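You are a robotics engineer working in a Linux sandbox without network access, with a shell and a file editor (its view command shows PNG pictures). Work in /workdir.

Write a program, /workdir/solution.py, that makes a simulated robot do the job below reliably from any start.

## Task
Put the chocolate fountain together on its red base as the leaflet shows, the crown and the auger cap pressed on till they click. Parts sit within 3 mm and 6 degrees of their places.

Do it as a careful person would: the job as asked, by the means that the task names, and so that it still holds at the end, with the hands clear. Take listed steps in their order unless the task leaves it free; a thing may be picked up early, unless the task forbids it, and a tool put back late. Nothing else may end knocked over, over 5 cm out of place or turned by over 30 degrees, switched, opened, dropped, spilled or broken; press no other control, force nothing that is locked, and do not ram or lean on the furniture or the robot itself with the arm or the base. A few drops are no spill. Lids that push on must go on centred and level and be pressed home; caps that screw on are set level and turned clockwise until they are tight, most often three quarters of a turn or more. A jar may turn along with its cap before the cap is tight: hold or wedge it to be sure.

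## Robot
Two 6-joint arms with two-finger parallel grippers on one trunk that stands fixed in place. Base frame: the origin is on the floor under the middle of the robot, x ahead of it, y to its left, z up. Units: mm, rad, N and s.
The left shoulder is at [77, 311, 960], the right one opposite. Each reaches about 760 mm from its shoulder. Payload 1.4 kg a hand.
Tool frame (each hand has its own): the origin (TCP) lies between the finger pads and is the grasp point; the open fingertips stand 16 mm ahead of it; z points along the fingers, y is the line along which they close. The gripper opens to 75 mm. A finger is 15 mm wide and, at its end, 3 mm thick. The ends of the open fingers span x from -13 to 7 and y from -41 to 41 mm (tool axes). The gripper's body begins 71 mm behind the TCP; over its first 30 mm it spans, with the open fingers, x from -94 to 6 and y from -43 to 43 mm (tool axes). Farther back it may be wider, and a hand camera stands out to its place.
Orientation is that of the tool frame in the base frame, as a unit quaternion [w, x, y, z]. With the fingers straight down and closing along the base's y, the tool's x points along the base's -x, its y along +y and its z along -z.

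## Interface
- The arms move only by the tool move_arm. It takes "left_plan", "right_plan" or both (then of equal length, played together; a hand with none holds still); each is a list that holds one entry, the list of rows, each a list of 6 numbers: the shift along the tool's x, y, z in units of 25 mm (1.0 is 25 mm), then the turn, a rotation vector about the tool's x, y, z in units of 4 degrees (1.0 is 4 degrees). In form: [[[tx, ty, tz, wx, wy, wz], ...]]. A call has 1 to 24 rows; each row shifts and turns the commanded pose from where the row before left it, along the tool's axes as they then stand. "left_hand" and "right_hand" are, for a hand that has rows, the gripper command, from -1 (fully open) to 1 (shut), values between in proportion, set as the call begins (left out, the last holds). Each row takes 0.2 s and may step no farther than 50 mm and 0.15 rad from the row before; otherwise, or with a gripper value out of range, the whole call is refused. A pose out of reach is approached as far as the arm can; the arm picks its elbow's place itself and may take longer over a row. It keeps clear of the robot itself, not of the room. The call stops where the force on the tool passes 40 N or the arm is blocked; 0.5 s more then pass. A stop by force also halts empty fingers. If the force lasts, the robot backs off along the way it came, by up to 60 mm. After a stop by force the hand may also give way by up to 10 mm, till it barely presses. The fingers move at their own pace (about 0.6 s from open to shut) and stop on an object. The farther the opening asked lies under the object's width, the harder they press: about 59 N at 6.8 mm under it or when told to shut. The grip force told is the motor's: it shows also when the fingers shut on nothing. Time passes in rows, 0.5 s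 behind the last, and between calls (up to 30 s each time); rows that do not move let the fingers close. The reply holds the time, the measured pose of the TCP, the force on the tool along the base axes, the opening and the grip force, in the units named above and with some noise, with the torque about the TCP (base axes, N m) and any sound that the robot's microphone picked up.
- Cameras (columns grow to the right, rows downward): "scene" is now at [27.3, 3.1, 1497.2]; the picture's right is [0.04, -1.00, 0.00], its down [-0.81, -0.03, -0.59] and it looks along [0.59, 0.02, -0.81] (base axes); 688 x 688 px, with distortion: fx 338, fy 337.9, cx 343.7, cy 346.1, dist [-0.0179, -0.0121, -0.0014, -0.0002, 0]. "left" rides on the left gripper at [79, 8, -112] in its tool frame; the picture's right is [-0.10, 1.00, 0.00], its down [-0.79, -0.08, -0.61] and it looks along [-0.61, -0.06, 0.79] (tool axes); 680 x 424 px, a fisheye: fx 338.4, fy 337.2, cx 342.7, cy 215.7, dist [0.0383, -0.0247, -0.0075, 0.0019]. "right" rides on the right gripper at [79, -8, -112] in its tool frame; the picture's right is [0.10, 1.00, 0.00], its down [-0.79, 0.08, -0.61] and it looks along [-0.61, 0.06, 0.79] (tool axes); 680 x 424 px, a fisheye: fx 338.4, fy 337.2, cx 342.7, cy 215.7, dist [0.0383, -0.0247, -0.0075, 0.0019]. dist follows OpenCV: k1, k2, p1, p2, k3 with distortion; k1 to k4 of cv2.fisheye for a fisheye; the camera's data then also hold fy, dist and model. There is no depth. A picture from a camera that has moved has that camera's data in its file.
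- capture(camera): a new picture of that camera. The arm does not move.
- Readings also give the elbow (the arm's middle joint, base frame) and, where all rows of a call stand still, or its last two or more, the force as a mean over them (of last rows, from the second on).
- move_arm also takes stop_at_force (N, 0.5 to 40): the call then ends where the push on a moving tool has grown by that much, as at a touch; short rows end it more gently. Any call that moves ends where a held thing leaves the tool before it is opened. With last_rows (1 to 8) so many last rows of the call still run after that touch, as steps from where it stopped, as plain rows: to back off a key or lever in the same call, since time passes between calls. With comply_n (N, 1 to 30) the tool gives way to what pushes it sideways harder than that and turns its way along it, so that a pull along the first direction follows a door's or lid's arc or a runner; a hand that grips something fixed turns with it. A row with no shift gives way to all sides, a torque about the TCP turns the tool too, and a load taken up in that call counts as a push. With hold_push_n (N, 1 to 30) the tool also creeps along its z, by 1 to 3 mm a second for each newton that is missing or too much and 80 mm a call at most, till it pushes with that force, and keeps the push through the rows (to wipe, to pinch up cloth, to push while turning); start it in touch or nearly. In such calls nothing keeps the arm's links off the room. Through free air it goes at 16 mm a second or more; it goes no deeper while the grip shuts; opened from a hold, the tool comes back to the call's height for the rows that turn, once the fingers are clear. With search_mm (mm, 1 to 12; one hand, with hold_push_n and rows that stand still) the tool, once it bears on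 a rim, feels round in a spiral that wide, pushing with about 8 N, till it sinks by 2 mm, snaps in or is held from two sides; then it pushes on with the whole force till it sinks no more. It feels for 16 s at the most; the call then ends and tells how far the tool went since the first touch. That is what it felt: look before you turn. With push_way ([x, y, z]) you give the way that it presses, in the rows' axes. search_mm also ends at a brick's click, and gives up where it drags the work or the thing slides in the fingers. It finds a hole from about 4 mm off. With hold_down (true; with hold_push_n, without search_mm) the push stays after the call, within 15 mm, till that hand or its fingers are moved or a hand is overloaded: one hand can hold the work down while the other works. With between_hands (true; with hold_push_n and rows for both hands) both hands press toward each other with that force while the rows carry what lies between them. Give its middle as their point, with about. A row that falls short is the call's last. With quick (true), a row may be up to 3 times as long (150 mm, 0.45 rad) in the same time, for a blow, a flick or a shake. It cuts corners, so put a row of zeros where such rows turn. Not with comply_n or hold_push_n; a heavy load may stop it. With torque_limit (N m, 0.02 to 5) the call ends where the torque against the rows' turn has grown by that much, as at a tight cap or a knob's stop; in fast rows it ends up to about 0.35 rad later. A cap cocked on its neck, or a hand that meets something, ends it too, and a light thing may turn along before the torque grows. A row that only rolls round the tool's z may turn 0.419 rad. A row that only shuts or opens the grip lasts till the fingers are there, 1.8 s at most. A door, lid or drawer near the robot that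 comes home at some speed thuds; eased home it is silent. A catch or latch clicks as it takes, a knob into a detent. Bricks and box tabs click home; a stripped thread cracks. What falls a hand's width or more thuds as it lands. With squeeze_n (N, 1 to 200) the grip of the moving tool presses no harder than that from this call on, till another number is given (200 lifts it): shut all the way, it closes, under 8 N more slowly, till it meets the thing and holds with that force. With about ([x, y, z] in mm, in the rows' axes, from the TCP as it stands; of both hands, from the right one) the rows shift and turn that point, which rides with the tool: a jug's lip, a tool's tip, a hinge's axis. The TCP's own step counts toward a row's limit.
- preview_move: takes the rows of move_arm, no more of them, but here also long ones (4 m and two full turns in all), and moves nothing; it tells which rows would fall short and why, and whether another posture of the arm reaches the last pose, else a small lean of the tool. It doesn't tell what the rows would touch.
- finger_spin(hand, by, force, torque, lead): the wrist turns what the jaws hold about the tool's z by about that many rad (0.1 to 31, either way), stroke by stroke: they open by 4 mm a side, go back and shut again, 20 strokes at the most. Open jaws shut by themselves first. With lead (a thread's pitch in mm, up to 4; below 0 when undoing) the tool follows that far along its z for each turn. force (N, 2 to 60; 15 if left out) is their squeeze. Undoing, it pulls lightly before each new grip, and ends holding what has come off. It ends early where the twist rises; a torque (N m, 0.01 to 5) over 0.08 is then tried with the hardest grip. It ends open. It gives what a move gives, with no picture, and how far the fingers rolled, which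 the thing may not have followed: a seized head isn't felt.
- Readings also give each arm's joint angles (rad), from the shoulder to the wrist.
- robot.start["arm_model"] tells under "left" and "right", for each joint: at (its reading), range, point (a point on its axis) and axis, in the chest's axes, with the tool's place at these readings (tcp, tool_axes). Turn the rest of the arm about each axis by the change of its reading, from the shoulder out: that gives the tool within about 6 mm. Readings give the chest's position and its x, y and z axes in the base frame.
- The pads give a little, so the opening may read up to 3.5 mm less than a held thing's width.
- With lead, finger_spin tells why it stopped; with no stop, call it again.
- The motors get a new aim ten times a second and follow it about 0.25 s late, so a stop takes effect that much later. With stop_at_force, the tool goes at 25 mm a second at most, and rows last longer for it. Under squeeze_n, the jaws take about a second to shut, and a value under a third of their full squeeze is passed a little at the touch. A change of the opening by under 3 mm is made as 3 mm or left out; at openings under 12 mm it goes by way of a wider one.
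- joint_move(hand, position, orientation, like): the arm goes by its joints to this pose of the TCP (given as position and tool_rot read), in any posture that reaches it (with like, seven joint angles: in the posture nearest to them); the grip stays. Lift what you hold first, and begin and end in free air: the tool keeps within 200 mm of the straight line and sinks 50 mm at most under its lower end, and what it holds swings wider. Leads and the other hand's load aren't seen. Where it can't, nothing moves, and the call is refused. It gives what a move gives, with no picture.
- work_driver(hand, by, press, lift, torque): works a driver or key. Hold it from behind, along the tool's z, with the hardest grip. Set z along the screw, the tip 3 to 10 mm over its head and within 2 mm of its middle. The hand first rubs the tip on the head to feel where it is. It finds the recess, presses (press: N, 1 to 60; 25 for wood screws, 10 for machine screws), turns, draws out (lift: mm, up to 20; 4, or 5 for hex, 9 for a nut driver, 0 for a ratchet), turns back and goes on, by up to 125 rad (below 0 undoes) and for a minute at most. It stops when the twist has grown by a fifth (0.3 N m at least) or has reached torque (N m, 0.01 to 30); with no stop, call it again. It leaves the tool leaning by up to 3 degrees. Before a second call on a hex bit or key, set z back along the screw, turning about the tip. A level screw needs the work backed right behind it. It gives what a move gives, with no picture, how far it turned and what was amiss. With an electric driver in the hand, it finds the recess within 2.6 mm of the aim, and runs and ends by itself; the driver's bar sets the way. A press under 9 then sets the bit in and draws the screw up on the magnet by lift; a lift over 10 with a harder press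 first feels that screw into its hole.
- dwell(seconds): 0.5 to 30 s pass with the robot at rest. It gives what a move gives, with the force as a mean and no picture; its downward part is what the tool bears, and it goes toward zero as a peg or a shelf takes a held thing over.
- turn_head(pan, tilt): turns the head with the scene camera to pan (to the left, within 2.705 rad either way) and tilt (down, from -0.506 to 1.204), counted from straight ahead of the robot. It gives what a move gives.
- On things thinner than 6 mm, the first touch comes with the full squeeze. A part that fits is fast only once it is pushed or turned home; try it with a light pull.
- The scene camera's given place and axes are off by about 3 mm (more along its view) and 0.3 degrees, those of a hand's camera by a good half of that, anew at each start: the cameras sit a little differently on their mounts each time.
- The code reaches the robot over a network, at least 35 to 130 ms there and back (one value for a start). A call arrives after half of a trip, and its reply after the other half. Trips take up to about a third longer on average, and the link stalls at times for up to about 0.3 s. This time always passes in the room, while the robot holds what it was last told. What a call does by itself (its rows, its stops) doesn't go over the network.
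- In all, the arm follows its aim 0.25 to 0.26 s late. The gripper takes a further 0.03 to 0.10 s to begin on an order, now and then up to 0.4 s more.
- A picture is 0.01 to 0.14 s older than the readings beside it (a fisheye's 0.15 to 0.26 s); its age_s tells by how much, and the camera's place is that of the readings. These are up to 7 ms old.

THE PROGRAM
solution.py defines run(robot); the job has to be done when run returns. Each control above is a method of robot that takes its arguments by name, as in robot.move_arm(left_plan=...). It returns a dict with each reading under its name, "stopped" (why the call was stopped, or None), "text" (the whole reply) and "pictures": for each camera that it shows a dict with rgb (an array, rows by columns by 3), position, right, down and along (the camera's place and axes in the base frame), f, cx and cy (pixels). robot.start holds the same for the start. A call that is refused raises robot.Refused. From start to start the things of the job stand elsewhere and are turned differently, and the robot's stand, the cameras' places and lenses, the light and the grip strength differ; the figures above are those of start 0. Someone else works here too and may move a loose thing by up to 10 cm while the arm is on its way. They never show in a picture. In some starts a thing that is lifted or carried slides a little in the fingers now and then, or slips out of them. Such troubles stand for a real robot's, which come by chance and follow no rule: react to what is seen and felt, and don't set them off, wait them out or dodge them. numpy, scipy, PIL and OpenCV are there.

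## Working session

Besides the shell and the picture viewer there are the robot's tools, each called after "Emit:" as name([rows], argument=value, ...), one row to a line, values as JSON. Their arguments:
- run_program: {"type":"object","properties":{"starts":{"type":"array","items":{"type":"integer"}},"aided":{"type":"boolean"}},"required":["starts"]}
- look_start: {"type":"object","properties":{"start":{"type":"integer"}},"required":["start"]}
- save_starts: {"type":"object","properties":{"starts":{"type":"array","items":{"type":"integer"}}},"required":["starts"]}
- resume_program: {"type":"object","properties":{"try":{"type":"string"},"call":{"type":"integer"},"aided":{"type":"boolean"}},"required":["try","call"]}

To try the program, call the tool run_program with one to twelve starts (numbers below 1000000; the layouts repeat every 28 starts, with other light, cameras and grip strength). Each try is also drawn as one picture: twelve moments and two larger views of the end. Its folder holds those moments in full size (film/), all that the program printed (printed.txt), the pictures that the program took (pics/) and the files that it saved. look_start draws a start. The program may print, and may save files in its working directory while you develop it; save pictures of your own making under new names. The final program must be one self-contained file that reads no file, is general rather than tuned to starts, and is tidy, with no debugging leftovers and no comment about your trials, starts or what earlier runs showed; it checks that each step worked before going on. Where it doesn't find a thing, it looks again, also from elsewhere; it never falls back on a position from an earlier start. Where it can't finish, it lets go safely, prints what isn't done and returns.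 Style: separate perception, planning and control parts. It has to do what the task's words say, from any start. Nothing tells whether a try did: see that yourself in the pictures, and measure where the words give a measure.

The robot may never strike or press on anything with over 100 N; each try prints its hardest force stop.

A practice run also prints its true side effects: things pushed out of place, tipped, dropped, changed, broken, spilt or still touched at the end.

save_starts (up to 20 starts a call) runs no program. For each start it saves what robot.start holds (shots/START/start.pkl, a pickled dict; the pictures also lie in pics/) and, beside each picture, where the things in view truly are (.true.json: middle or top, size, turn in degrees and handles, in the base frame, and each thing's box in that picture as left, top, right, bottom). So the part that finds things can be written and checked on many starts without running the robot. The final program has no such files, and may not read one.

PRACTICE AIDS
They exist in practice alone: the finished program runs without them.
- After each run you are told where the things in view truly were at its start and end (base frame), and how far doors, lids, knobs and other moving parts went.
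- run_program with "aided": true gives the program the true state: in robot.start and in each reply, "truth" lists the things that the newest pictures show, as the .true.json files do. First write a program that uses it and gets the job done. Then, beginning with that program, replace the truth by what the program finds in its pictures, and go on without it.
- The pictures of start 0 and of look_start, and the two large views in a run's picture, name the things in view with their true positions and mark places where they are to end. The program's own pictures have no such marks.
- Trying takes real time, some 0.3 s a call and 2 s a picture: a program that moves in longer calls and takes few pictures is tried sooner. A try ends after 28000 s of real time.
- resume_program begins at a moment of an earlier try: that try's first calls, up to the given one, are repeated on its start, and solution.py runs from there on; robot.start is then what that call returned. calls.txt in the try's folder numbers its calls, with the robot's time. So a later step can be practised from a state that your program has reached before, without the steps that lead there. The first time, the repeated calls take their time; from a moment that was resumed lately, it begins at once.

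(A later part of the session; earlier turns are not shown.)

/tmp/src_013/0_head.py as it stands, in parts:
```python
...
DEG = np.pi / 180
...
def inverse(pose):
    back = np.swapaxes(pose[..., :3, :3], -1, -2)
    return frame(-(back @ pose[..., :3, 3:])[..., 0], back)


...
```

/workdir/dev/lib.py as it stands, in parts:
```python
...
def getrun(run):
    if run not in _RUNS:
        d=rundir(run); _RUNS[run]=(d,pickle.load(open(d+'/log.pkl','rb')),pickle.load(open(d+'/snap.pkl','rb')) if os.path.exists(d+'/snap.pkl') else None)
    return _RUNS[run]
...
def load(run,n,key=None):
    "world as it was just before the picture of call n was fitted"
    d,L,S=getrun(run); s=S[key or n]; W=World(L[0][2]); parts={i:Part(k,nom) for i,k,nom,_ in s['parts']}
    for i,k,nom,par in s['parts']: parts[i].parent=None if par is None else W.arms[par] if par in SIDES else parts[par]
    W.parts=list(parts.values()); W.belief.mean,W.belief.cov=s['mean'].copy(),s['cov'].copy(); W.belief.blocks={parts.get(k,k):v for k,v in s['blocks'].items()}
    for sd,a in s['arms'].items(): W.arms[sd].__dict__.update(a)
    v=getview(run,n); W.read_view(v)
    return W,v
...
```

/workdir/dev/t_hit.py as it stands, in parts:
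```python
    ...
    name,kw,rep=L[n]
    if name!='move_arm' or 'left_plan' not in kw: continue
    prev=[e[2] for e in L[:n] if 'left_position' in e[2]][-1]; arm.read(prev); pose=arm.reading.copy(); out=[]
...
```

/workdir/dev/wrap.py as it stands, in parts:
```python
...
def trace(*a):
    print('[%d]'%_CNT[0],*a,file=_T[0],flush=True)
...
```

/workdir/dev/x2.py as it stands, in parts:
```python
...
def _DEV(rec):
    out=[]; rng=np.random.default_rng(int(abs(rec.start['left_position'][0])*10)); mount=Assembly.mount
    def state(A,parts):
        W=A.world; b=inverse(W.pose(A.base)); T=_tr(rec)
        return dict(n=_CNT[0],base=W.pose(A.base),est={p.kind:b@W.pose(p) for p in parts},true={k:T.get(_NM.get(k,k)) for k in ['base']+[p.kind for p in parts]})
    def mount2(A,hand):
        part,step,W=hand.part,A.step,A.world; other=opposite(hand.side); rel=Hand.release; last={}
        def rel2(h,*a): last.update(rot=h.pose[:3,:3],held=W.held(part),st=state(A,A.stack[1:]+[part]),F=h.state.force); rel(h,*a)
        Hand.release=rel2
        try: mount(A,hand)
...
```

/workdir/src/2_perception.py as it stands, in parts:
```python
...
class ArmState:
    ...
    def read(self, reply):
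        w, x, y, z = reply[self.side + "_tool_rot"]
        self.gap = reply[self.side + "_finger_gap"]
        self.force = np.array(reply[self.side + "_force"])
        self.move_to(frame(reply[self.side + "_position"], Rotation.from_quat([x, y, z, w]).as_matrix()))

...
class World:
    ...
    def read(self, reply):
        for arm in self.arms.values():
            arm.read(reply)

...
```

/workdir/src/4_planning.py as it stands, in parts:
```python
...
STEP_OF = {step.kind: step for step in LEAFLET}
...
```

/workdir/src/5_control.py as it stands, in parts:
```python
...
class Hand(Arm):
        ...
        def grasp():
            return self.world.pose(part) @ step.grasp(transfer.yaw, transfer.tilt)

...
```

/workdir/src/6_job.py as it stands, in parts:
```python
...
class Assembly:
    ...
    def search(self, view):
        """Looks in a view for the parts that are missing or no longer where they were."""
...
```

Emit:
run_program(starts=[42,46,49,30,33,34,35,36,39,41], aided=true)

```text
start 42: the program ran to its end; ended at 991 s after 765 calls; force stops 0; side effects: fountain cap is still touched; picture: runs/020_start42/film.png
truly, at the start (base frame, mm): fountain base middle [520.0, 91.0, 772.0], turned 94.0 degrees; fountain basin middle [547.0, 266.0, 745.0], turned -90.0 degrees; fountain auger middle [583.0, -141.0, 819.0], turned -80.0 degrees; fountain tower middle [457.0, -204.0, 797.0], turned 170.0 degrees; large tier middle [357.0, 285.0, 743.0], turned -160.0 degrees; tier spacer middle [299.0, 146.0, 738.0], turned -117.0 degrees; medium tier middle [467.0, -76.0, 743.0], turned -3.0 degrees; tier spacer middle [327.0, 65.0, 738.0], turned -146.0 degrees; small tier middle [345.0, -121.0, 743.0], turned 161.0 degrees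; fountain crown middle [367.0, -14.0, 742.0], turned 82.0 degrees; auger cap middle [582.0, -54.0, 742.0], turned -120.0 degrees; pump spring middle [350.0, 433.0, 768.0], turned -90.0 degrees; pump plunger middle [460.0, 413.0, 774.0], turned -90.0 degrees; pump barrel middle [550.0, 413.0, 794.0], turned -90.0 degrees; small parts board middle [350.0, 463.0, 742.0], turned -90.0 degrees; peg stand middle [583.0, -141.0, 741.0], turned -80.0 degrees
truly, at the end (base frame, mm): fountain base middle [520.0, 91.0, 772.0], turned 94.0 degrees; fountain basin middle [521.0, 91.0, 803.0], turned -138.0 degrees; fountain auger middle [522.0, 93.0, 885.0], turned -9.0 degrees; fountain tower middle [522.0, 92.0, 869.0], turned -170.0 degrees; large tier middle [521.0, 91.0, 850.0], turned -137.0 degrees; medium tier middle [521.0, 92.0, 881.0], turned 11.0 degrees; small tier middle [522.0, 93.0, 912.0], turned 178.0 degrees; fountain crown middle [523.0, 93.0, 938.0], turned 88.0 degrees; auger cap middle [525.0, 95.0, 964.0], turned -79.0 degrees; leaflet middle [751.0, 49.0, 863.0], turned -90.0 degrees; peg stand middle [581.0, -141.0, 741.0], turned -80.0 degrees; pump plunger middle [460.0, 413.0, 774.0], turned -90.0 degrees; pump barrel middle [550.0, 413.0, 794.0], turned -90.0 degrees; pump spring middle [350.0, 433.0, 768.0], turned -90.0 degrees; small parts board middle [350.0, 463.0, 742.0], turned -90.0 degrees; valve ball middle [350.0, 493.0, 749.0], turned -90.0 degrees
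Trouble: the right arm cannot reach that far
^^
  File "solution.py", line 1814, in lift
    hand.glide(self.axis("base"), self.step.hover + 5)
                                  ^^^^^^^^^
  File "solution.py", line 1731, in step
    return LEAFLET[len(self.stack) - 1]
           ~~~~~~~^^^^^^^^^^^^^^^^^^^^^
IndexError: list index out of range

wall 1165 cpu 74

start 46: the program ran to its end; ended at 1216 s after 844 calls; force stops 0; side effects: fountain small tier on the floor; picture: runs/020_start46/film.png
truly, at the start (base frame, mm): fountain base middle [440.0, 64.0, 772.0], turned -90.0 degrees; fountain basin middle [490.0, 245.0, 745.0], turned -91.0 degrees; fountain auger middle [521.0, -66.0, 819.0], turned -62.0 degrees; fountain tower middle [462.0, -183.0, 797.0], turned 72.0 degrees; large tier middle [322.0, 305.0, 743.0], turned -165.0 degrees; tier spacer middle [294.0, 111.0, 738.0], turned 59.0 degrees; medium tier middle [415.0, -89.0, 743.0], turned -98.0 degrees; tier spacer middle [292.0, 4.0, 738.0], turned -89.0 degrees; small tier middle [282.0, -177.0, 743.0], turned 143.0 degrees; fountain crown middle [274.0, -74.0, 742.0], turned -66.0 degrees; auger cap middle [549.0, 31.0, 742.0], turned -55.0 degrees; pump plunger middle [410.0, 413.0, 774.0], turned -90.0 degrees; peg stand middle [521.0, -66.0, 741.0], turned -62.0 degrees; pump spring middle [300.0, 433.0, 768.0], turned -90.0 degrees; pump barrel middle [500.0, 413.0, 794.0], turned -90.0 degrees; small parts board middle [300.0, 463.0, 742.0], turned -90.0 degrees
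truly, at the end (base frame, mm): fountain base middle [440.0, 64.0, 772.0], turned -90.0 degrees; fountain basin middle [440.0, 65.0, 803.0], turned -146.0 degrees; fountain auger middle [440.0, 64.0, 881.0], turned -61.0 degrees; fountain tower middle [441.0, 65.0, 869.0], turned 86.0 degrees; large tier middle [440.0, 65.0, 849.0], turned 99.0 degrees; medium tier middle [441.0, 65.0, 880.0], turned -121.0 degrees; tier spacer middle [442.0, 65.0, 902.0], turned -101.0 degrees; fountain crown middle [274.0, -74.0, 742.0], turned -66.0 degrees; auger cap middle [351.0, -165.0, 742.0], turned -24.0 degrees; pump spring middle [300.0, 433.0, 768.0], turned -90.0 degrees; valve ball middle [300.0, 493.0, 749.0], turned -90.0 degrees; pump plunger middle [410.0, 413.0, 774.0], turned -90.0 degrees; small parts board middle [300.0, 463.0, 742.0], turned -90.0 degrees; green tea towel middle [377.0, -408.0, 747.0], its own corners [[356.0, -319.0, 731.0], [315.0, -375.0, 731.0], [450.0, -487.0, 731.0], [475.0, -361.0, 732.0]], 27% lying open; pump barrel middle [500.0, 413.0, 794.0], turned -90.0 degrees; spout head middle [438.0, 498.0, 747.0], turned -90.0 degrees
Trouble: the basin is not where it was
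Trouble: the right arm stopped short: stopped in row 4 (right hand): the held thing left the tool; the commanded pose is now the measured one
Trouble: the left arm stopped short: stopped in row 8 (left hand): the held thing left the tool; the commanded pose is now the measured one
Trouble: cannot find: small tier
Trouble: cannot find: small tier
Trouble: cannot find: small tier
Trouble: cannot find: small tier
Trouble: cannot find: small tier
Trouble: cannot find: small tier
Trouble: cannot find: small tier
Trouble: cannot find: small tier
Not mounted: small tier, crown, cap
wall 1233 cpu 150

start 49: the program ran to its end; ended at 1274 s after 1007 calls; force stops 0; side effects: none; picture: runs/020_start49/film.png
truly, at the start (base frame, mm): fountain base middle [398.0, 39.0, 772.0], turned -86.0 degrees; fountain basin middle [430.0, 229.0, 745.0], turned -92.0 degrees; fountain auger middle [527.0, -222.0, 819.0], turned -94.0 degrees; fountain tower middle [416.0, -241.0, 797.0], turned 100.0 degrees; large tier middle [236.0, 188.0, 743.0], turned -174.0 degrees; tier spacer middle [227.0, 300.0, 738.0], turned 140.0 degrees; medium tier middle [382.0, -143.0, 743.0], turned -162.0 degrees; tier spacer middle [260.0, -49.0, 738.0], turned 107.0 degrees; small tier middle [254.0, -254.0, 743.0], turned 15.0 degrees; fountain crown middle [275.0, 44.0, 742.0], turned 79.0 degrees; auger cap middle [230.0, -184.0, 742.0], turned 9.0 degrees; peg stand middle [527.0, -222.0, 741.0], turned -94.0 degrees; green tea towel middle [327.0, -458.0, 747.0], its own corners [[306.0, -369.0, 731.0], [265.0, -425.0, 731.0], [400.0, -537.0, 731.0], [425.0, -411.0, 732.0]], 27% lying open; orange napkin middle [550.0, -431.0, 748.0], its own corners [[585.0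, -424.0, 731.0], [628.0, -464.0, 738.0], [615.0, -472.0, 734.0], [469.0, -329.0, 731.0]], 23% lying open; leaflet middle [639.0, 37.0, 863.0], turned -89.0 degrees; pump plunger middle [360.0, 363.0, 774.0], turned -90.0 degrees
truly, at the end (base frame, mm): fountain base middle [398.0, 39.0, 772.0], turned -86.0 degrees; fountain basin middle [398.0, 39.0, 803.0], turned -86.0 degrees; fountain auger middle [398.0, 39.0, 881.0], turned -79.0 degrees; fountain tower middle [398.0, 40.0, 869.0], turned 107.0 degrees; large tier middle [398.0, 39.0, 849.0], turned 144.0 degrees; medium tier middle [398.0, 39.0, 880.0], turned 180.0 degrees; small tier middle [398.0, 40.0, 912.0], turned 52.0 degrees; fountain crown middle [398.0, 40.0, 938.0], turned -30.0 degrees; auger cap middle [398.0, 39.0, 961.0], turned 56.0 degrees; pump spring middle [250.0, 383.0, 768.0], turned -90.0 degrees; green tea towel middle [327.0, -458.0, 747.0], its own corners [[306.0, -369.0, 731.0], [265.0, -425.0, 731.0], [400.0, -537.0, 731.0], [425.0, -411.0, 732.0]], 27% lying open; pump plunger middle [360.0, 363.0, 774.0], turned -90.0 degrees; valve ball middle [250.0, 443.0, 749.0], turned -90.0 degrees; pump barrel middle [450.0, 362.0, 794.0], turned -90.0 degrees; sauce crock middle [360.0, 573.0, 782.0], turned -90.0 degrees; spout head middle [388.0, 447.0, 747.0], turned -90.0 degrees
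The fountain is together.
wall 1491 cpu 122

start 30: the program ran to its end; ended at 1305 s after 1053 calls; force stops 0; side effects: none; picture: runs/020_start30/film.png
truly, at the start (base frame, mm): fountain base middle [520.0, 83.0, 772.0], turned -85.0 degrees; fountain basin middle [554.0, 277.0, 745.0], turned -83.0 degrees; fountain auger middle [661.0, -187.0, 819.0], turned -102.0 degrees; fountain tower middle [453.0, -170.0, 797.0], turned 24.0 degrees; large tier middle [353.0, 279.0, 743.0], turned -48.0 degrees; tier spacer middle [355.0, -95.0, 738.0], turned -84.0 degrees; medium tier middle [524.0, -75.0, 743.0], turned -7.0 degrees; tier spacer middle [386.0, 121.0, 738.0], turned -62.0 degrees; small tier middle [346.0, -187.0, 743.0], turned 151.0 degrees; fountain crown middle [424.0, -39.0, 742.0], turned 3.0 degrees; auger cap middle [609.0, -63.0, 742.0], turned 50.0 degrees; green tea towel middle [477.0, -408.0, 747.0], its own corners [[456.0, -319.0, 731.0], [415.0, -375.0, 731.0], [550.0, -487.0, 731.0], [575.0, -361.0, 732.0]], 27% lying open; peg stand middle [661.0, -187.0, 741.0], turned -102.0 degrees; pump spring middle [400.0, 433.0, 768.0], turned -90.0 degrees; pump plunger middle [510.0, 413.0, 774.0], turned -90.0 degrees; small parts board middle [400.0, 463.0, 742.0], turned -90.0 degrees
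truly, at the end (base frame, mm): fountain base middle [520.0, 83.0, 772.0], turned -85.0 degrees; fountain basin middle [520.0, 84.0, 803.0], turned -131.0 degrees; fountain auger middle [521.0, 84.0, 881.0], turned 112.0 degrees; fountain tower middle [521.0, 84.0, 869.0], turned 36.0 degrees; large tier middle [521.0, 84.0, 849.0], turned -54.0 degrees; medium tier middle [520.0, 85.0, 880.0], turned -52.0 degrees; small tier middle [521.0, 84.0, 912.0], turned 166.0 degrees; fountain crown middle [521.0, 84.0, 938.0], turned 25.0 degrees; auger cap middle [523.0, 85.0, 961.0], turned -108.0 degrees; pump spring middle [400.0, 433.0, 768.0], turned -90.0 degrees; valve ball middle [400.0, 493.0, 749.0], turned -90.0 degrees; small parts board middle [400.0, 463.0, 742.0], turned -90.0 degrees; green tea towel middle [477.0, -408.0, 747.0], its own corners [[456.0, -319.0, 731.0], [415.0, -375.0, 731.0], [550.0, -487.0, 731.0], [575.0, -361.0, 732.0]], 27% lying open; pump plunger middle [510.0, 413.0, 774.0], turned -90.0 degrees; sauce crock middle [510.0, 623.0, 782.0], turned -90.0 degrees; pump barrel middle [600.0, 412.0, 794.0], turned -90.0 degrees
Trouble: the right arm stopped short: stopped in row 4 (right hand): the held thing left the tool; the commanded pose is now the measured one
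The fountain is together.
wall 1631 cpu 93

start 33: the program ran to its end; ended at 1276 s after 1018 calls; force stops 0; side effects: none; picture: runs/020_start33/film.png
truly, at the start (base frame, mm): fountain base middle [559.0, 71.0, 772.0], turned 24.0 degrees; fountain basin middle [566.0, 265.0, 745.0], turned -91.0 degrees; fountain auger middle [692.0, -176.0, 819.0], turned -86.0 degrees; fountain tower middle [546.0, -184.0, 797.0], turned -85.0 degrees; large tier middle [387.0, 302.0, 743.0], turned 45.0 degrees; tier spacer middle [356.0, -141.0, 738.0], turned 20.0 degrees; medium tier middle [533.0, -86.0, 743.0], turned -91.0 degrees; tier spacer middle [369.0, 43.0, 738.0], turned 115.0 degrees; small tier middle [457.0, -192.0, 743.0], turned 32.0 degrees; fountain crown middle [389.0, -51.0, 742.0], turned -74.0 degrees; auger cap middle [451.0, -51.0, 742.0], turned 10.0 degrees; green tea towel middle [477.0, -408.0, 747.0], its own corners [[456.0, -319.0, 731.0], [415.0, -375.0, 731.0], [550.0, -487.0, 731.0], [575.0, -361.0, 732.0]], 27% lying open; pump spring middle [400.0, 433.0, 768.0], turned -90.0 degrees; pump plunger middle [510.0, 413.0, 774.0], turned -90.0 degrees; peg stand middle [692.0, -176.0, 741.0], turned -86.0 degrees; small parts board middle [400.0, 463.0, 742.0], turned -90.0 degrees
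truly, at the end (base frame, mm): fountain base middle [559.0, 71.0, 772.0], turned 24.0 degrees; fountain basin middle [560.0, 71.0, 803.0], turned -151.0 degrees; fountain auger middle [560.0, 71.0, 881.0], turned -29.0 degrees; fountain tower middle [560.0, 71.0, 869.0], turned -70.0 degrees; large tier middle [560.0, 71.0, 849.0], turned 34.0 degrees; medium tier middle [560.0, 70.0, 880.0], turned -78.0 degrees; small tier middle [561.0, 71.0, 912.0], turned 14.0 degrees; fountain crown middle [560.0, 71.0, 938.0], turned -73.0 degrees; auger cap middle [560.0, 71.0, 961.0], turned 43.0 degrees; pump spring middle [400.0, 433.0, 768.0], turned -90.0 degrees; valve ball middle [400.0, 493.0, 749.0], turned -90.0 degrees; small parts board middle [400.0, 463.0, 742.0], turned -90.0 degrees; green tea towel middle [477.0, -408.0, 747.0], its own corners [[456.0, -319.0, 731.0], [415.0, -375.0, 731.0], [550.0, -487.0, 731.0], [575.0, -361.0, 732.0]], 27% lying open; pump plunger middle [510.0, 413.0, 774.0], turned -90.0 degrees; sauce crock middle [510.0, 623.0, 782.0], turned -90.0 degrees; pump barrel middle [600.0, 412.0, 794.0], turned -90.0 degrees
The fountain is together.
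wall 1552 cpu 83

start 34: the program ran to its end; ended at 1037 s after 843 calls; force stops 0; side effects: none; picture: runs/020_start34/film.png
truly, at the start (base frame, mm): fountain base middle [577.0, -71.0, 772.0], turned -71.0 degrees; fountain basin middle [583.0, 136.0, 745.0], turned -96.0 degrees; fountain auger middle [651.0, -242.0, 819.0], turned -105.0 degrees; fountain tower middle [353.0, -73.0, 797.0], turned -22.0 degrees; large tier middle [394.0, 126.0, 743.0], turned -30.0 degrees; tier spacer middle [419.0, -1.0, 738.0], turned -168.0 degrees; medium tier middle [501.0, -235.0, 743.0], turned -82.0 degrees; tier spacer middle [369.0, -231.0, 738.0], turned 4.0 degrees; small tier middle [465.0, -336.0, 743.0], turned -87.0 degrees; fountain crown middle [435.0, -107.0, 742.0], turned -79.0 degrees; auger cap middle [564.0, -336.0, 742.0], turned 162.0 degrees; valve ball middle [400.0, 343.0, 749.0], turned -90.0 degrees; pump spring middle [400.0, 283.0, 768.0], turned -90.0 degrees; small parts board middle [400.0, 313.0, 742.0], turned -90.0 degrees; sauce crock middle [510.0, 473.0, 782.0], turned -90.0 degrees; pump plunger middle [510.0, 263.0, 774.0], turned -90.0 degrees
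truly, at the end (base frame, mm): fountain base middle [577.0, -71.0, 772.0], turned -71.0 degrees; fountain basin middle [577.0, -71.0, 803.0], turned -138.0 degrees; fountain auger middle [577.0, -70.0, 881.0], turned -78.0 degrees; fountain tower middle [577.0, -70.0, 869.0], turned -2.0 degrees; large tier middle [577.0, -71.0, 849.0], turned -41.0 degrees; medium tier middle [577.0, -71.0, 880.0], turned -52.0 degrees; small tier middle [577.0, -71.0, 911.0], turned -63.0 degrees; fountain crown middle [577.0, -70.0, 938.0], turned -85.0 degrees; auger cap middle [577.0, -68.0, 961.0], turned -147.0 degrees; valve ball middle [400.0, 343.0, 749.0], turned -90.0 degrees; pump spring middle [400.0, 283.0, 768.0], turned -90.0 degrees; sauce crock middle [510.0, 473.0, 782.0], turned -90.0 degrees; small parts board middle [400.0, 313.0, 742.0], turned -90.0 degrees; green tea towel middle [477.0, -558.0, 747.0], its own corners [[456.0, -469.0, 731.0], [415.0, -525.0, 731.0], [550.0, -637.0, 731.0], [575.0, -511.0, 732.0]], 27% lying open; pump plunger middle [510.0, 263.0, 774.0], turned -90.0 degrees; spout head middle [538.0, 347.0, 747.0], turned -90.0 degrees
Trouble: the spacer is not where it was
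Trouble: the right arm stopped short: stopped in row 4 (right hand): the held thing left the tool; the commanded pose is now the measured one
Trouble: the right arm stopped short: stopped in row 9 (right hand): the held thing left the tool; the commanded pose is now the measured one
Trouble: the cap is not where it was
The fountain is together.
wall 1188 cpu 81

start 35: the program ran to its end; ended at 1262 s after 1013 calls; force stops 0; side effects: none; picture: runs/020_start35/film.png
truly, at the start (base frame, mm): fountain base middle [546.0, 128.0, 772.0], turned -94.0 degrees; fountain basin middle [580.0, 318.0, 745.0], turned -90.0 degrees; fountain auger middle [611.0, -127.0, 819.0], turned -76.0 degrees; fountain tower middle [348.0, 14.0, 797.0], turned -24.0 degrees; large tier middle [404.0, 371.0, 743.0], turned 95.0 degrees; tier spacer middle [431.0, 265.0, 738.0], turned -159.0 degrees; medium tier middle [500.0, -35.0, 743.0], turned 113.0 degrees; tier spacer middle [412.0, 140.0, 738.0], turned 84.0 degrees; small tier middle [375.0, -100.0, 743.0], turned 100.0 degrees; fountain crown middle [341.0, 237.0, 742.0], turned -159.0 degrees; auger cap middle [405.0, 3.0, 742.0], turned 90.0 degrees; pump spring middle [400.0, 483.0, 768.0], turned -90.0 degrees; valve ball middle [400.0, 543.0, 749.0], turned -90.0 degrees; small parts board middle [400.0, 513.0, 742.0], turned -90.0 degrees; pump plunger middle [510.0, 463.0, 774.0], turned -90.0 degrees; sauce crock middle [510.0, 673.0, 782.0], turned -90.0 degrees
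truly, at the end (base frame, mm): fountain base middle [546.0, 128.0, 772.0], turned -94.0 degrees; fountain basin middle [547.0, 128.0, 803.0], turned -89.0 degrees; fountain auger middle [548.0, 128.0, 881.0], turned -32.0 degrees; fountain tower middle [548.0, 128.0, 869.0], turned 10.0 degrees; large tier middle [547.0, 128.0, 849.0], turned 24.0 degrees; medium tier middle [547.0, 128.0, 880.0], turned 78.0 degrees; small tier middle [547.0, 128.0, 912.0], turned 112.0 degrees; fountain crown middle [548.0, 128.0, 938.0], turned 110.0 degrees; auger cap middle [551.0, 129.0, 961.0], turned 118.0 degrees; pump spring middle [400.0, 483.0, 768.0], turned -90.0 degrees; valve ball middle [400.0, 543.0, 749.0], turned -90.0 degrees; small parts board middle [400.0, 513.0, 742.0], turned -90.0 degrees; pump plunger middle [510.0, 463.0, 774.0], turned -90.0 degrees; green tea towel middle [477.0, -358.0, 747.0], its own corners [[456.0, -269.0, 731.0], [415.0, -325.0, 731.0], [550.0, -436.0, 731.0], [575.0, -311.0, 732.0]], 27% lying open; pump barrel middle [600.0, 463.0, 794.0], turned -90.0 degrees; spout head middle [538.0, 548.0, 747.0], turned -90.0 degrees
The fountain is together.
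wall 1571 cpu 85

start 36: the program ran to its end; ended at 1162 s after 925 calls; force stops 0; side effects: none; picture: runs/020_start36/film.png
truly, at the start (base frame, mm): fountain base middle [530.0, 85.0, 772.0], turned -99.0 degrees; fountain basin middle [530.0, 267.0, 745.0], turned -90.0 degrees; fountain auger middle [650.0, -123.0, 819.0], turned -79.0 degrees; fountain tower middle [512.0, -205.0, 797.0], turned -115.0 degrees; large tier middle [350.0, 283.0, 743.0], turned 30.0 degrees; tier spacer middle [387.0, 113.0, 738.0], turned 160.0 degrees; medium tier middle [487.0, -93.0, 743.0], turned -76.0 degrees; tier spacer middle [383.0, 41.0, 738.0], turned 110.0 degrees; small tier middle [336.0, -179.0, 743.0], turned 5.0 degrees; fountain crown middle [334.0, -71.0, 742.0], turned -105.0 degrees; auger cap middle [299.0, 127.0, 742.0], turned 137.0 degrees; pump spring middle [350.0, 433.0, 768.0], turned -90.0 degrees; pump plunger middle [460.0, 413.0, 774.0], turned -90.0 degrees; small parts board middle [350.0, 463.0, 742.0], turned -90.0 degrees; pump barrel middle [550.0, 412.0, 794.0], turned -90.0 degrees; green tea towel middle [427.0, -408.0, 747.0], its own corners [[406.0, -319.0, 731.0], [365.0, -375.0, 731.0], [500.0, -487.0, 731.0], [525.0, -361.0, 732.0]], 27% lying open
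truly, at the end (base frame, mm): fountain base middle [530.0, 85.0, 772.0], turned -99.0 degrees; fountain basin middle [531.0, 85.0, 803.0], turned -108.0 degrees; fountain auger middle [530.0, 85.0, 881.0], turned -38.0 degrees; fountain tower middle [531.0, 85.0, 869.0], turned -101.0 degrees; large tier middle [531.0, 85.0, 849.0], turned 31.0 degrees; medium tier middle [531.0, 85.0, 880.0], turned -81.0 degrees; small tier middle [531.0, 85.0, 912.0], turned 13.0 degrees; fountain crown middle [531.0, 85.0, 938.0], turned -99.0 degrees; auger cap middle [530.0, 85.0, 961.0], turned 135.0 degrees; pump spring middle [350.0, 433.0, 768.0], turned -90.0 degrees; valve ball middle [350.0, 493.0, 749.0], turned -90.0 degrees; small parts board middle [350.0, 463.0, 742.0], turned -90.0 degrees; pump plunger middle [460.0, 413.0, 774.0], turned -90.0 degrees; green tea towel middle [427.0, -408.0, 747.0], its own corners [[406.0, -319.0, 731.0], [365.0, -375.0, 731.0], [500.0, -487.0, 731.0], [525.0, -361.0, 732.0]], 27% lying open; pump barrel middle [550.0, 412.0, 794.0], turned -90.0 degrees; sauce crock middle [460.0, 623.0, 782.0], turned -90.0 degrees
The fountain is together.
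wall 1300 cpu 81

start 39: the program ran to its end; ended at 1186 s after 981 calls; force stops 0; side effects: none; picture: runs/020_start39/film.png
truly, at the start (base frame, mm): fountain base middle [530.0, -15.0, 772.0], turned -87.0 degrees; fountain basin middle [533.0, 173.0, 745.0], turned -89.0 degrees; fountain auger middle [564.0, -279.0, 819.0], turned -95.0 degrees; fountain tower middle [489.0, -290.0, 797.0], turned 48.0 degrees; large tier middle [365.0, 183.0, 743.0], turned -103.0 degrees; tier spacer middle [334.0, 43.0, 738.0], turned -5.0 degrees; medium tier middle [491.0, -171.0, 743.0], turned -79.0 degrees; tier spacer middle [313.0, -67.0, 738.0], turned -132.0 degrees; small tier middle [345.0, -304.0, 743.0], turned 41.0 degrees; fountain crown middle [384.0, -187.0, 742.0], turned 124.0 degrees; auger cap middle [653.0, -261.0, 742.0], turned 94.0 degrees; peg stand middle [564.0, -279.0, 741.0], turned -95.0 degrees; green tea towel middle [427.0, -508.0, 747.0], its own corners [[406.0, -419.0, 731.0], [365.0, -475.0, 731.0], [500.0, -587.0, 731.0], [525.0, -461.0, 732.0]], 27% lying open; pump spring middle [350.0, 333.0, 768.0], turned -90.0 degrees; pump plunger middle [460.0, 313.0, 774.0], turned -90.0 degrees; orange napkin middle [650.0, -481.0, 748.0], its own corners [[685.0, -474.0, 731.0], [728.0, -514.0, 738.0], [715.0, -522.0, 734.0], [569.0, -379.0, 731.0]], 23% lying open
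truly, at the end (base frame, mm): fountain base middle [463.0, 25.0, 772.0], turned -87.0 degrees; fountain basin middle [464.0, 25.0, 803.0], turned -119.0 degrees; fountain auger middle [463.0, 25.0, 881.0], turned -66.0 degrees; fountain tower middle [464.0, 25.0, 869.0], turned 119.0 degrees; large tier middle [464.0, 26.0, 849.0], turned -105.0 degrees; medium tier middle [464.0, 26.0, 880.0], turned -98.0 degrees; small tier middle [464.0, 25.0, 911.0], turned 58.0 degrees; fountain crown middle [464.0, 25.0, 938.0], turned 130.0 degrees; auger cap middle [463.0, 25.0, 961.0], turned 111.0 degrees; valve ball middle [350.0, 393.0, 749.0], turned -90.0 degrees; pump spring middle [350.0, 333.0, 768.0], turned -90.0 degrees; small parts board middle [350.0, 363.0, 742.0], turned -90.0 degrees; sauce crock middle [460.0, 523.0, 782.0], turned -90.0 degrees; green tea towel middle [427.0, -508.0, 747.0], its own corners [[406.0, -419.0, 731.0], [365.0, -475.0, 731.0], [500.0, -587.0, 731.0], [525.0, -461.0, 732.0]], 27% lying open; pump plunger middle [460.0, 313.0, 774.0], turned -90.0 degrees; spout head middle [488.0, 397.0, 747.0], turned -90.0 degrees
The fountain is together.
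wall 1467 cpu 90

start 41: the program ran to its end; ended at 1213 s after 948 calls; force stops 0; side effects: none; picture: runs/020_start41/film.png
truly, at the start (base frame, mm): fountain base middle [446.0, 32.0, 772.0], turned -87.0 degrees; fountain basin middle [479.0, 234.0, 745.0], turned -88.0 degrees; fountain auger middle [492.0, -240.0, 819.0], turned -95.0 degrees; fountain tower middle [519.0, -100.0, 797.0], turned 104.0 degrees; large tier middle [312.0, 228.0, 743.0], turned -90.0 degrees; tier spacer middle [311.0, 2.0, 738.0], turned -110.0 degrees; medium tier middle [415.0, -135.0, 743.0], turned -100.0 degrees; tier spacer middle [235.0, 48.0, 738.0], turned 80.0 degrees; small tier middle [265.0, -237.0, 743.0], turned 6.0 degrees; fountain crown middle [292.0, -109.0, 742.0], turned 74.0 degrees; auger cap middle [298.0, 74.0, 742.0], turned -54.0 degrees; peg stand middle [492.0, -240.0, 741.0], turned -95.0 degrees; pump spring middle [300.0, 383.0, 768.0], turned -90.0 degrees; pump plunger middle [410.0, 363.0, 774.0], turned -90.0 degrees; pump barrel middle [500.0, 362.0, 794.0], turned -90.0 degrees; small parts board middle [300.0, 413.0, 742.0], turned -90.0 degrees
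truly, at the end (base frame, mm): fountain base middle [446.0, 32.0, 772.0], turned -87.0 degrees; fountain basin middle [446.0, 32.0, 803.0], turned -165.0 degrees; fountain auger middle [446.0, 32.0, 881.0], turned -53.0 degrees; fountain tower middle [446.0, 32.0, 869.0], turned 122.0 degrees; large tier middle [445.0, 32.0, 849.0], turned -96.0 degrees; medium tier middle [446.0, 32.0, 880.0], turned -106.0 degrees; small tier middle [446.0, 32.0, 912.0], turned 90.0 degrees; fountain crown middle [446.0, 32.0, 938.0], turned 92.0 degrees; auger cap middle [446.0, 32.0, 961.0], turned -60.0 degrees; pump spring middle [300.0, 383.0, 768.0], turned -90.0 degrees; valve ball middle [300.0, 443.0, 749.0], turned -90.0 degrees; green tea towel middle [377.0, -458.0, 747.0], its own corners [[356.0, -369.0, 731.0], [315.0, -425.0, 731.0], [450.0, -537.0, 731.0], [475.0, -411.0, 732.0]], 27% lying open; small parts board middle [300.0, 413.0, 742.0], turned -90.0 degrees; pump plunger middle [410.0, 363.0, 774.0], turned -90.0 degrees; sauce crock middle [410.0, 573.0, 782.0], turned -90.0 degrees; spout head middle [438.0, 447.0, 747.0], turned -90.0 degrees
The fountain is together.
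wall 1453 cpu 89
```

```bash
cd /workdir; for r in 020_start46 020_start30 020_start34 018_start46 018_start47; do echo == $r; grep -B4 -A0 "left the tool" runs/$r/trace.txt | grep -v "TROUBLE\|see " | cut -c1-170; done; echo; tail -42 runs/020_start42/trace.txt | head -24| cut -c1-140
```

```text
== 020_start46
[290]  grip right 0 gap 40.8 at 316.5,304.0,759.9 lead 1.4,0.6,4.2
[294]   held 20.1,0.4,23.1,53.9 gap 40.8 at 319.3,309.7,777.2
[294] MOUNT large tier
[296]    !! move_arm stopped in row 4 (right hand): the held thing left the tool; the commanded pose is now the measured one ['stopped in row 4 (right hand): the held thi
--
[599]  grip left 0 gap 41.8 at 281.0,-168.0,762.4 lead 1.5,-1.1,3.0
[603]   held 21.5,0.1,24.3,51.1 gap 41.8 at 281.3,-169.2,772.8
[603] MOUNT small tier
[605]    !! move_arm stopped in row 8 (left hand): the held thing left the tool; the commanded pose is now the measured one ['heard: thud', 'stopped in row 8 (left hand):
== 020_start30
[365]  travel right 487,-94,801 yaw 30 tilt 49
[384]  grip right 0 gap 41.5 at 517.3,-73.6,761.6 lead 3.3,0.3,2.4
[386]    !! move_arm stopped in row 4 (right hand): the held thing left the tool; the commanded pose is now the measured one ['stopped in row 4 (right hand): the held thi
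== 020_start34
[508]  travel right 429,-321,803 yaw -30 tilt 50
[527]  grip right 0 gap 41.8 at 460.3,-335.5,761.5 lead 1.5,1.4,2.0
[529]    !! move_arm stopped in row 4 (right hand): the held thing left the tool; the commanded pose is now the measured one ['stopped in row 4 (right hand): the held thi
--
[555]  grip right 0 gap 41.6 at 457.8,-344.4,763.1 lead 0.7,-2.1,0.6
[559]   held 20.1,-0.0,26.6,45.8 gap 41.6 at 460.6,-344.7,774.8
[559] MOUNT small tier
[561]    !! move_arm stopped in row 9 (right hand): the held thing left the tool; the commanded pose is now the measured one ['heard: thud', 'stopped in row 9 (right hand
== 018_start46
[583]  travel left 267,-30,805 yaw -78 tilt 50
[602]  grip left 0 gap 53.0 at 274.5,-63.8,760.7 lead 1.0,0.1,1.1
[604]    !! move_arm stopped in row 4 (left hand): the held thing left the tool; the commanded pose is now the measured one ['stopped in row 4 (left hand): the held thing
== 018_start47
[379]  grip right 0 gap 41.8 at 495.4,-115.6,762.2 lead 5.7,1.8,1.4
[383]   held 21.6,0.1,24.8,50.3 gap 41.8 at 498.0,-114.5,772.7
[383] MOUNT medium tier
[385]    !! move_arm stopped in row 5 (right hand): the held thing left the tool; the commanded pose is now the measured one ['stopped in row 5 (right hand): the held thi

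  File "solution.py", line 1978, in g
    try: r=f(self,*a,**k)
           ~^^^^^^^^^^^^^
  File "solution.py", line 1535, in reach
    self.shift(self.way_to(pose))
               ~~~~~~~~~~~^^^^^^
  File "solution.py", line 1531, in way_to
    raise Trouble(f"the {self.side} arm cannot reach that far")
<run_path>.Trouble: the right arm cannot reach that far

During handling of the above exception, another exception occurred:

Traceback (most recent call last):
  File "solution.py", line 2032, in run
    try: (_DEV or _run)(rec)
         ~~~~~~~~~~~~~~^^^^^
  File "solution.py", line 2080, in _DEV
    _run(rec)
    ~~~~^^^^^
  File "solution.py", line 1950, in run
    Assembly(robot).run()
    ~~~~~~~~~~~~~~~~~~~^^
  File "solution.py", line 1937, in run
    self.tries(self.advance, attempt)
```

View /workdir/runs/020_start46/film.png

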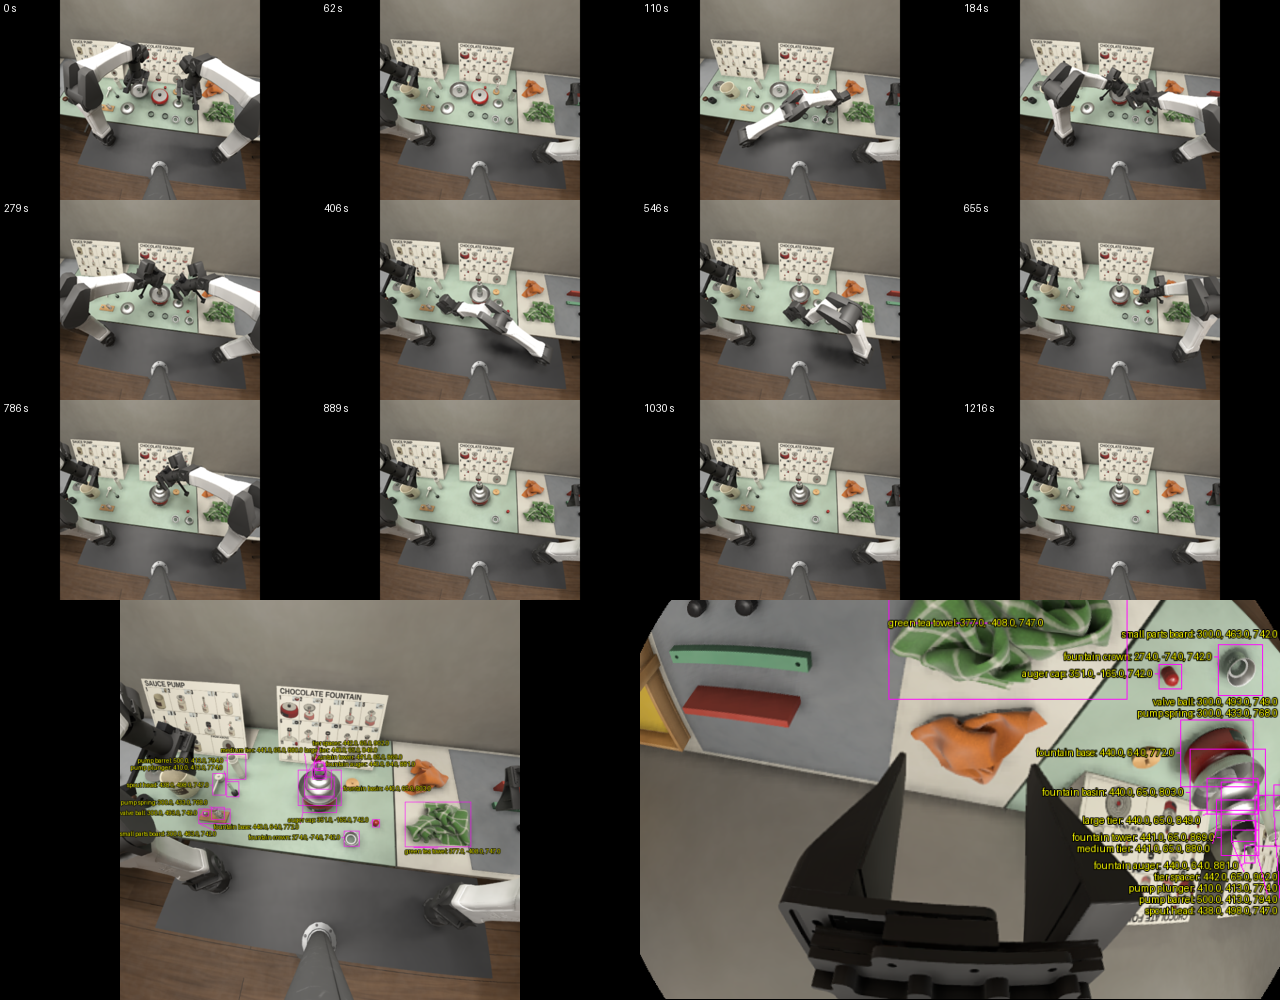

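```bash
cd /workdir/dev; cat > t_slip.py <<'E'
from lib import *
for d in sorted(glob.glob('/workdir/runs/0[12]*')):
    if not os.path.exists(d+'/log.pkl') or not os.path.exists(d+'/trace.txt'): continue
    if 'left the tool' not in open(d+'/trace.txt').read(): continue
    L=pickle.load(open(d+'/log.pkl','rb')); tr=open(d+'/trace.txt').read().split('\n')
    for n,(nm,kw,r) in enumerate(L):
        if n and r.get('stopped') and 'left the tool' in r['stopped']:
            side='left' if 'left_plan' in kw else 'right'; prev=[e[2] for e in L[:n] if side+'_position' in e[2]][-1]
            g=[m for m in range(n) if L[m][1].get(side+'_hand')==1][-1]
            kind=[l for l in tr if 'PICK' in l and int(l[1:l.index(']')])<n][-1].split('PICK')[1][:12]
            print(d[-11:],n,kind,'grip at',np.array(L[g][2][side+'_position']).round(),'from',np.array(prev[side+'_position']).round(),'to',np.array(r[side+'_position']).round(),'dt %.1f'%(r['time']-L[g][2]['time']),'gap',r[side+'_finger_gap'],'thud' in r['text'])
E
python3 t_slip.py; grep -A12 "^\[605\]" ../runs/020_start46/trace.txt | cut -c1-200 | tail -8
```

```text
013_start48 279  large tier  grip at [241. 230. 768.] from [241. 226. 779.] to [244. 232. 820.] dt 3.8 gap 2.0 False
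014_start48 554  crown 303,- grip at [ 299. -155.  765.] from [ 298. -152.  778.] to [ 300. -153.  812.] dt 4.0 gap 5.5 False
018_start46 604  crown 275,- grip at [266. -74. 771.] from [265. -72. 772.] to [266. -71. 786.] dt 2.8 gap 0.0 False
018_start47 385  medium tier grip at [ 497. -111.  762.] from [ 495. -112.  805.] to [ 457. -130.  887.] dt 7.2 gap 0.0 False
020_start30 386  medium tier grip at [517. -74. 768.] from [517. -74. 768.] to [516. -75. 781.] dt 2.7 gap 0.0 False
020_start34 529  small tier  grip at [ 462. -333.  758.] from [ 459. -333.  760.] to [ 461. -333.  774.] dt 2.5 gap 0.0 False
020_start34 561  small tier  grip at [ 458. -341.  759.] from [ 457. -341.  804.] to [ 477. -181.  952.] dt 7.1 gap 0.0 True
020_start46 296  large tier  grip at [322. 299. 761.] from [322. 298. 808.] to [324. 300. 876.] dt 7.2 gap 0.0 False
020_start46 605  small tier  grip at [ 273. -179.  774.] from [ 272. -176.  817.] to [ 277. -179. 1016.] dt 7.6 gap 0.0 True
[610]  travel left 321,450,1013 yaw -8 tilt 22
[611]    see sc bsn:105 cro:109 med:78 lar:70 stn:92 bas:100 spa:100 aug:94 tow:83 cap:100
[613]  travel left 181,113,960 yaw -62 tilt 3
[614]    see le cro:83 bsn:92 bas:85 cap:100 lar:72
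[616]  travel left 155,-50,957 yaw -3 tilt 2
[617]    see le cro:99 bsn:95 bas:96 stn:100 cap:100
[619]  travel left 258,-34,907 yaw -77 tilt 1
[620]    see le cro:106 bsn:71 stn:100 lar:71
```

```bash
cd /workdir/dev; cat > t_slide2.py <<'E'
from lib import *
import re,collections
cnt=collections.Counter(); gaps=collections.defaultdict(list)
for d in sorted(glob.glob('/workdir/runs/01[2-9]*')+glob.glob('/workdir/runs/02*')):
    if not os.path.exists(d+'/trace.txt'): continue
    cur=None;out=[]
    for l in open(d+'/trace.txt'):
        if ' PICK ' in l:
            m=re.search(r'PICK (.*) [-\d,]+ (left|right) tilt (-?\d+)',l); kind=m[1]; tilt=float(m[3]); h=inverse(STEP_OF[kind].grasp(0,tilt*DEG)); cur=np.r_[h[:3,3],tilt]; first=True; cnt[kind]+=1
        elif 'STACK' in l: cur=None
        elif ' held ' in l and cur is not None:
            v=np.array(l.split()[2].split(','),float); t=v[3]*DEG
            def hgt(v): return v[2]*np.cos(v[3]*DEG)+v[0]*np.sin(v[3]*DEG), -v[2]*np.sin(v[3]*DEG)+v[0]*np.cos(v[3]*DEG)
            dz,dx=np.subtract(hgt(v),hgt(cur))
            if abs(dz)>(3.5 if first else 2) or abs(v[3]-cur[3])>(7 if first else 3): out.append('%s %s%s dz %.1f dx %.1f dt %.0f'%(l.split()[0],kind,'*' if first else '',dz,dx,v[3]-cur[3]))
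            if first: gaps[kind].append((dz,dx,float(l.split()[4])))
            cur=v; first=False
        elif 'left the tool' in l and '!!' in l: out.append(l.split()[0]+' LOST '+kind)
    if out: print(d[-11:],'; '.join(out))
print(cnt)
for k,g in gaps.items(): print(k,np.percentile(g,[5,50,95],axis=0).T.round(1).tolist())
E
python3 t_slide2.py
```

```text
013_start31 [106] auger* dz -4.7 dx -2.0 dt -3Traceback (most recent call last):
  File "/workdir/dev/t_slide2.py", line 12, in <module>
    v=np.array(l.split()[2].split(','),float); t=v[3]*DEG
ValueError: could not convert string to float: 'move_arm'
```

```bash
cd /workdir/dev; sed -i "s/elif ' held ' in l and cur/elif ']   held ' in l and cur/" t_slide2.py; python3 t_slide2.py | cut -c1-330
```

```text
013_start31 [106] auger* dz -4.7 dx -2.0 dt -3
013_start48 [164] auger dz -0.2 dx -2.6 dt 4; [279] LOST large tier
014_start29 [145] auger* dz -4.3 dx -0.6 dt 0; [295] large tier* dz 3.8 dx 1.8 dt 0
014_start32 [108] auger* dz -3.8 dx -0.4 dt 0
014_start39 [103] auger* dz -3.8 dx 0.5 dt 1; [158] tower* dz -6.4 dx 7.2 dt -8; [415] tower dz 1.3 dx 0.4 dt 7; [420] tower dz 3.4 dx 1.0 dt 7; [464] tower dz -2.1 dx -0.2 dt 0; [481] tower dz -2.6 dx -0.1 dt 0; [487] tower dz 2.7 dx 0.2 dt -0
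014_start48 [554] LOST crown
014_start49 [145] auger* dz -5.4 dx -1.0 dt -1
015_start34 [59] basin* dz -5.3 dx -0.8 dt 0; [501] spacer dz 0.2 dx -1.1 dt -3
015_start35 [103] auger* dz 6.0 dx -0.2 dt -2; [135] auger dz -4.6 dx -0.2 dt -0
015_start39 [156] tower* dz 17.2 dx 0.3 dt -1; [491] small tier* dz 4.9 dx 1.0 dt 0; [548] crown* dz 4.3 dx 4.2 dt 0
015_start52 [163] tower dz 2.4 dx -0.6 dt 1
015_start54 [59] basin dz 2.8 dx 0.0 dt 0
018_start37 [175] tower* dz 57.7 dx 4.9 dt 1; [214] tower dz 2.4 dx -1.1 dt 1; [275] large tier* dz 5.5 dx 4.2 dt 1; [407] medium tier* dz 4.6 dx 1.0 dt -0
018_start44 [274] large tier dz 6.0 dx -0.3 dt 2
018_start46 [52] cap* dz 4.1 dx 6.1 dt 1; [150] auger* dz 23.3 dx 0.4 dt -1; [156] auger dz -5.3 dx 0.5 dt 2; [294] large tier dz 5.1 dx 0.8 dt -2; [604] LOST crown
018_start47 [385] LOST medium tier
018_start49 [477] spacer dz 1.1 dx 0.7 dt -3; [643] crown dz 0.8 dx -2.6 dt 4
020_start30 [386] LOST medium tier
020_start34 [529] LOST small tier; [561] LOST small tier
020_start35 [123] auger dz 0.1 dx 0.7 dt 3
020_start42 [332] spacer dz 1.4 dx 0.2 dt 3
020_start46 [296] LOST large tier; [605] LOST small tier
020_start49 [466] spacer dz 2.6 dx 0.6 dt -1
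Counter({'spacer': 101, 'crown': 46, 'basin': 45, 'medium tier': 44, 'tower': 43, 'auger': 42, 'large tier': 42, 'cap': 42, 'small tier': 41})
basin [[-2.0, -0.3, 2.1], [-0.7, 0.7, 2.4], [42.4, 43.2, 43.6]]
auger [[-4.3, -0.6, 3.3], [-1.5, -0.2, 1.5], [8.5, 8.7, 8.9]]
tower [[-1.3, -0.1, 1.0], [-0.4, 0.8, 2.5], [33.2, 33.8, 34.3]]
large tier [[-1.5, -0.1, 3.1], [-1.8, 0.5, 2.0], [40.8, 41.8, 42.0]]
spacer [[-1.3, -0.1, 1.3], [-1.5, 0.9, 3.4], [41.4, 42.4, 42.8]]
medium tier [[-1.2, -0.0, 3.2], [-1.1, 0.2, 1.1], [40.8, 41.8, 42.0]]
small tier [[-1.5, 0.2, 2.1], [-1.2, 0.0, 1.4], [40.7, 41.6, 41.9]]
crown [[-1.2, 0.4, 1.9], [-0.9, 0.8, 2.5], [53.0, 54.5, 54.7]]
cap [[-1.6, 0.5, 2.1], [-1.3, 0.1, 2.2], [20.4, 20.6, 20.9]]
```

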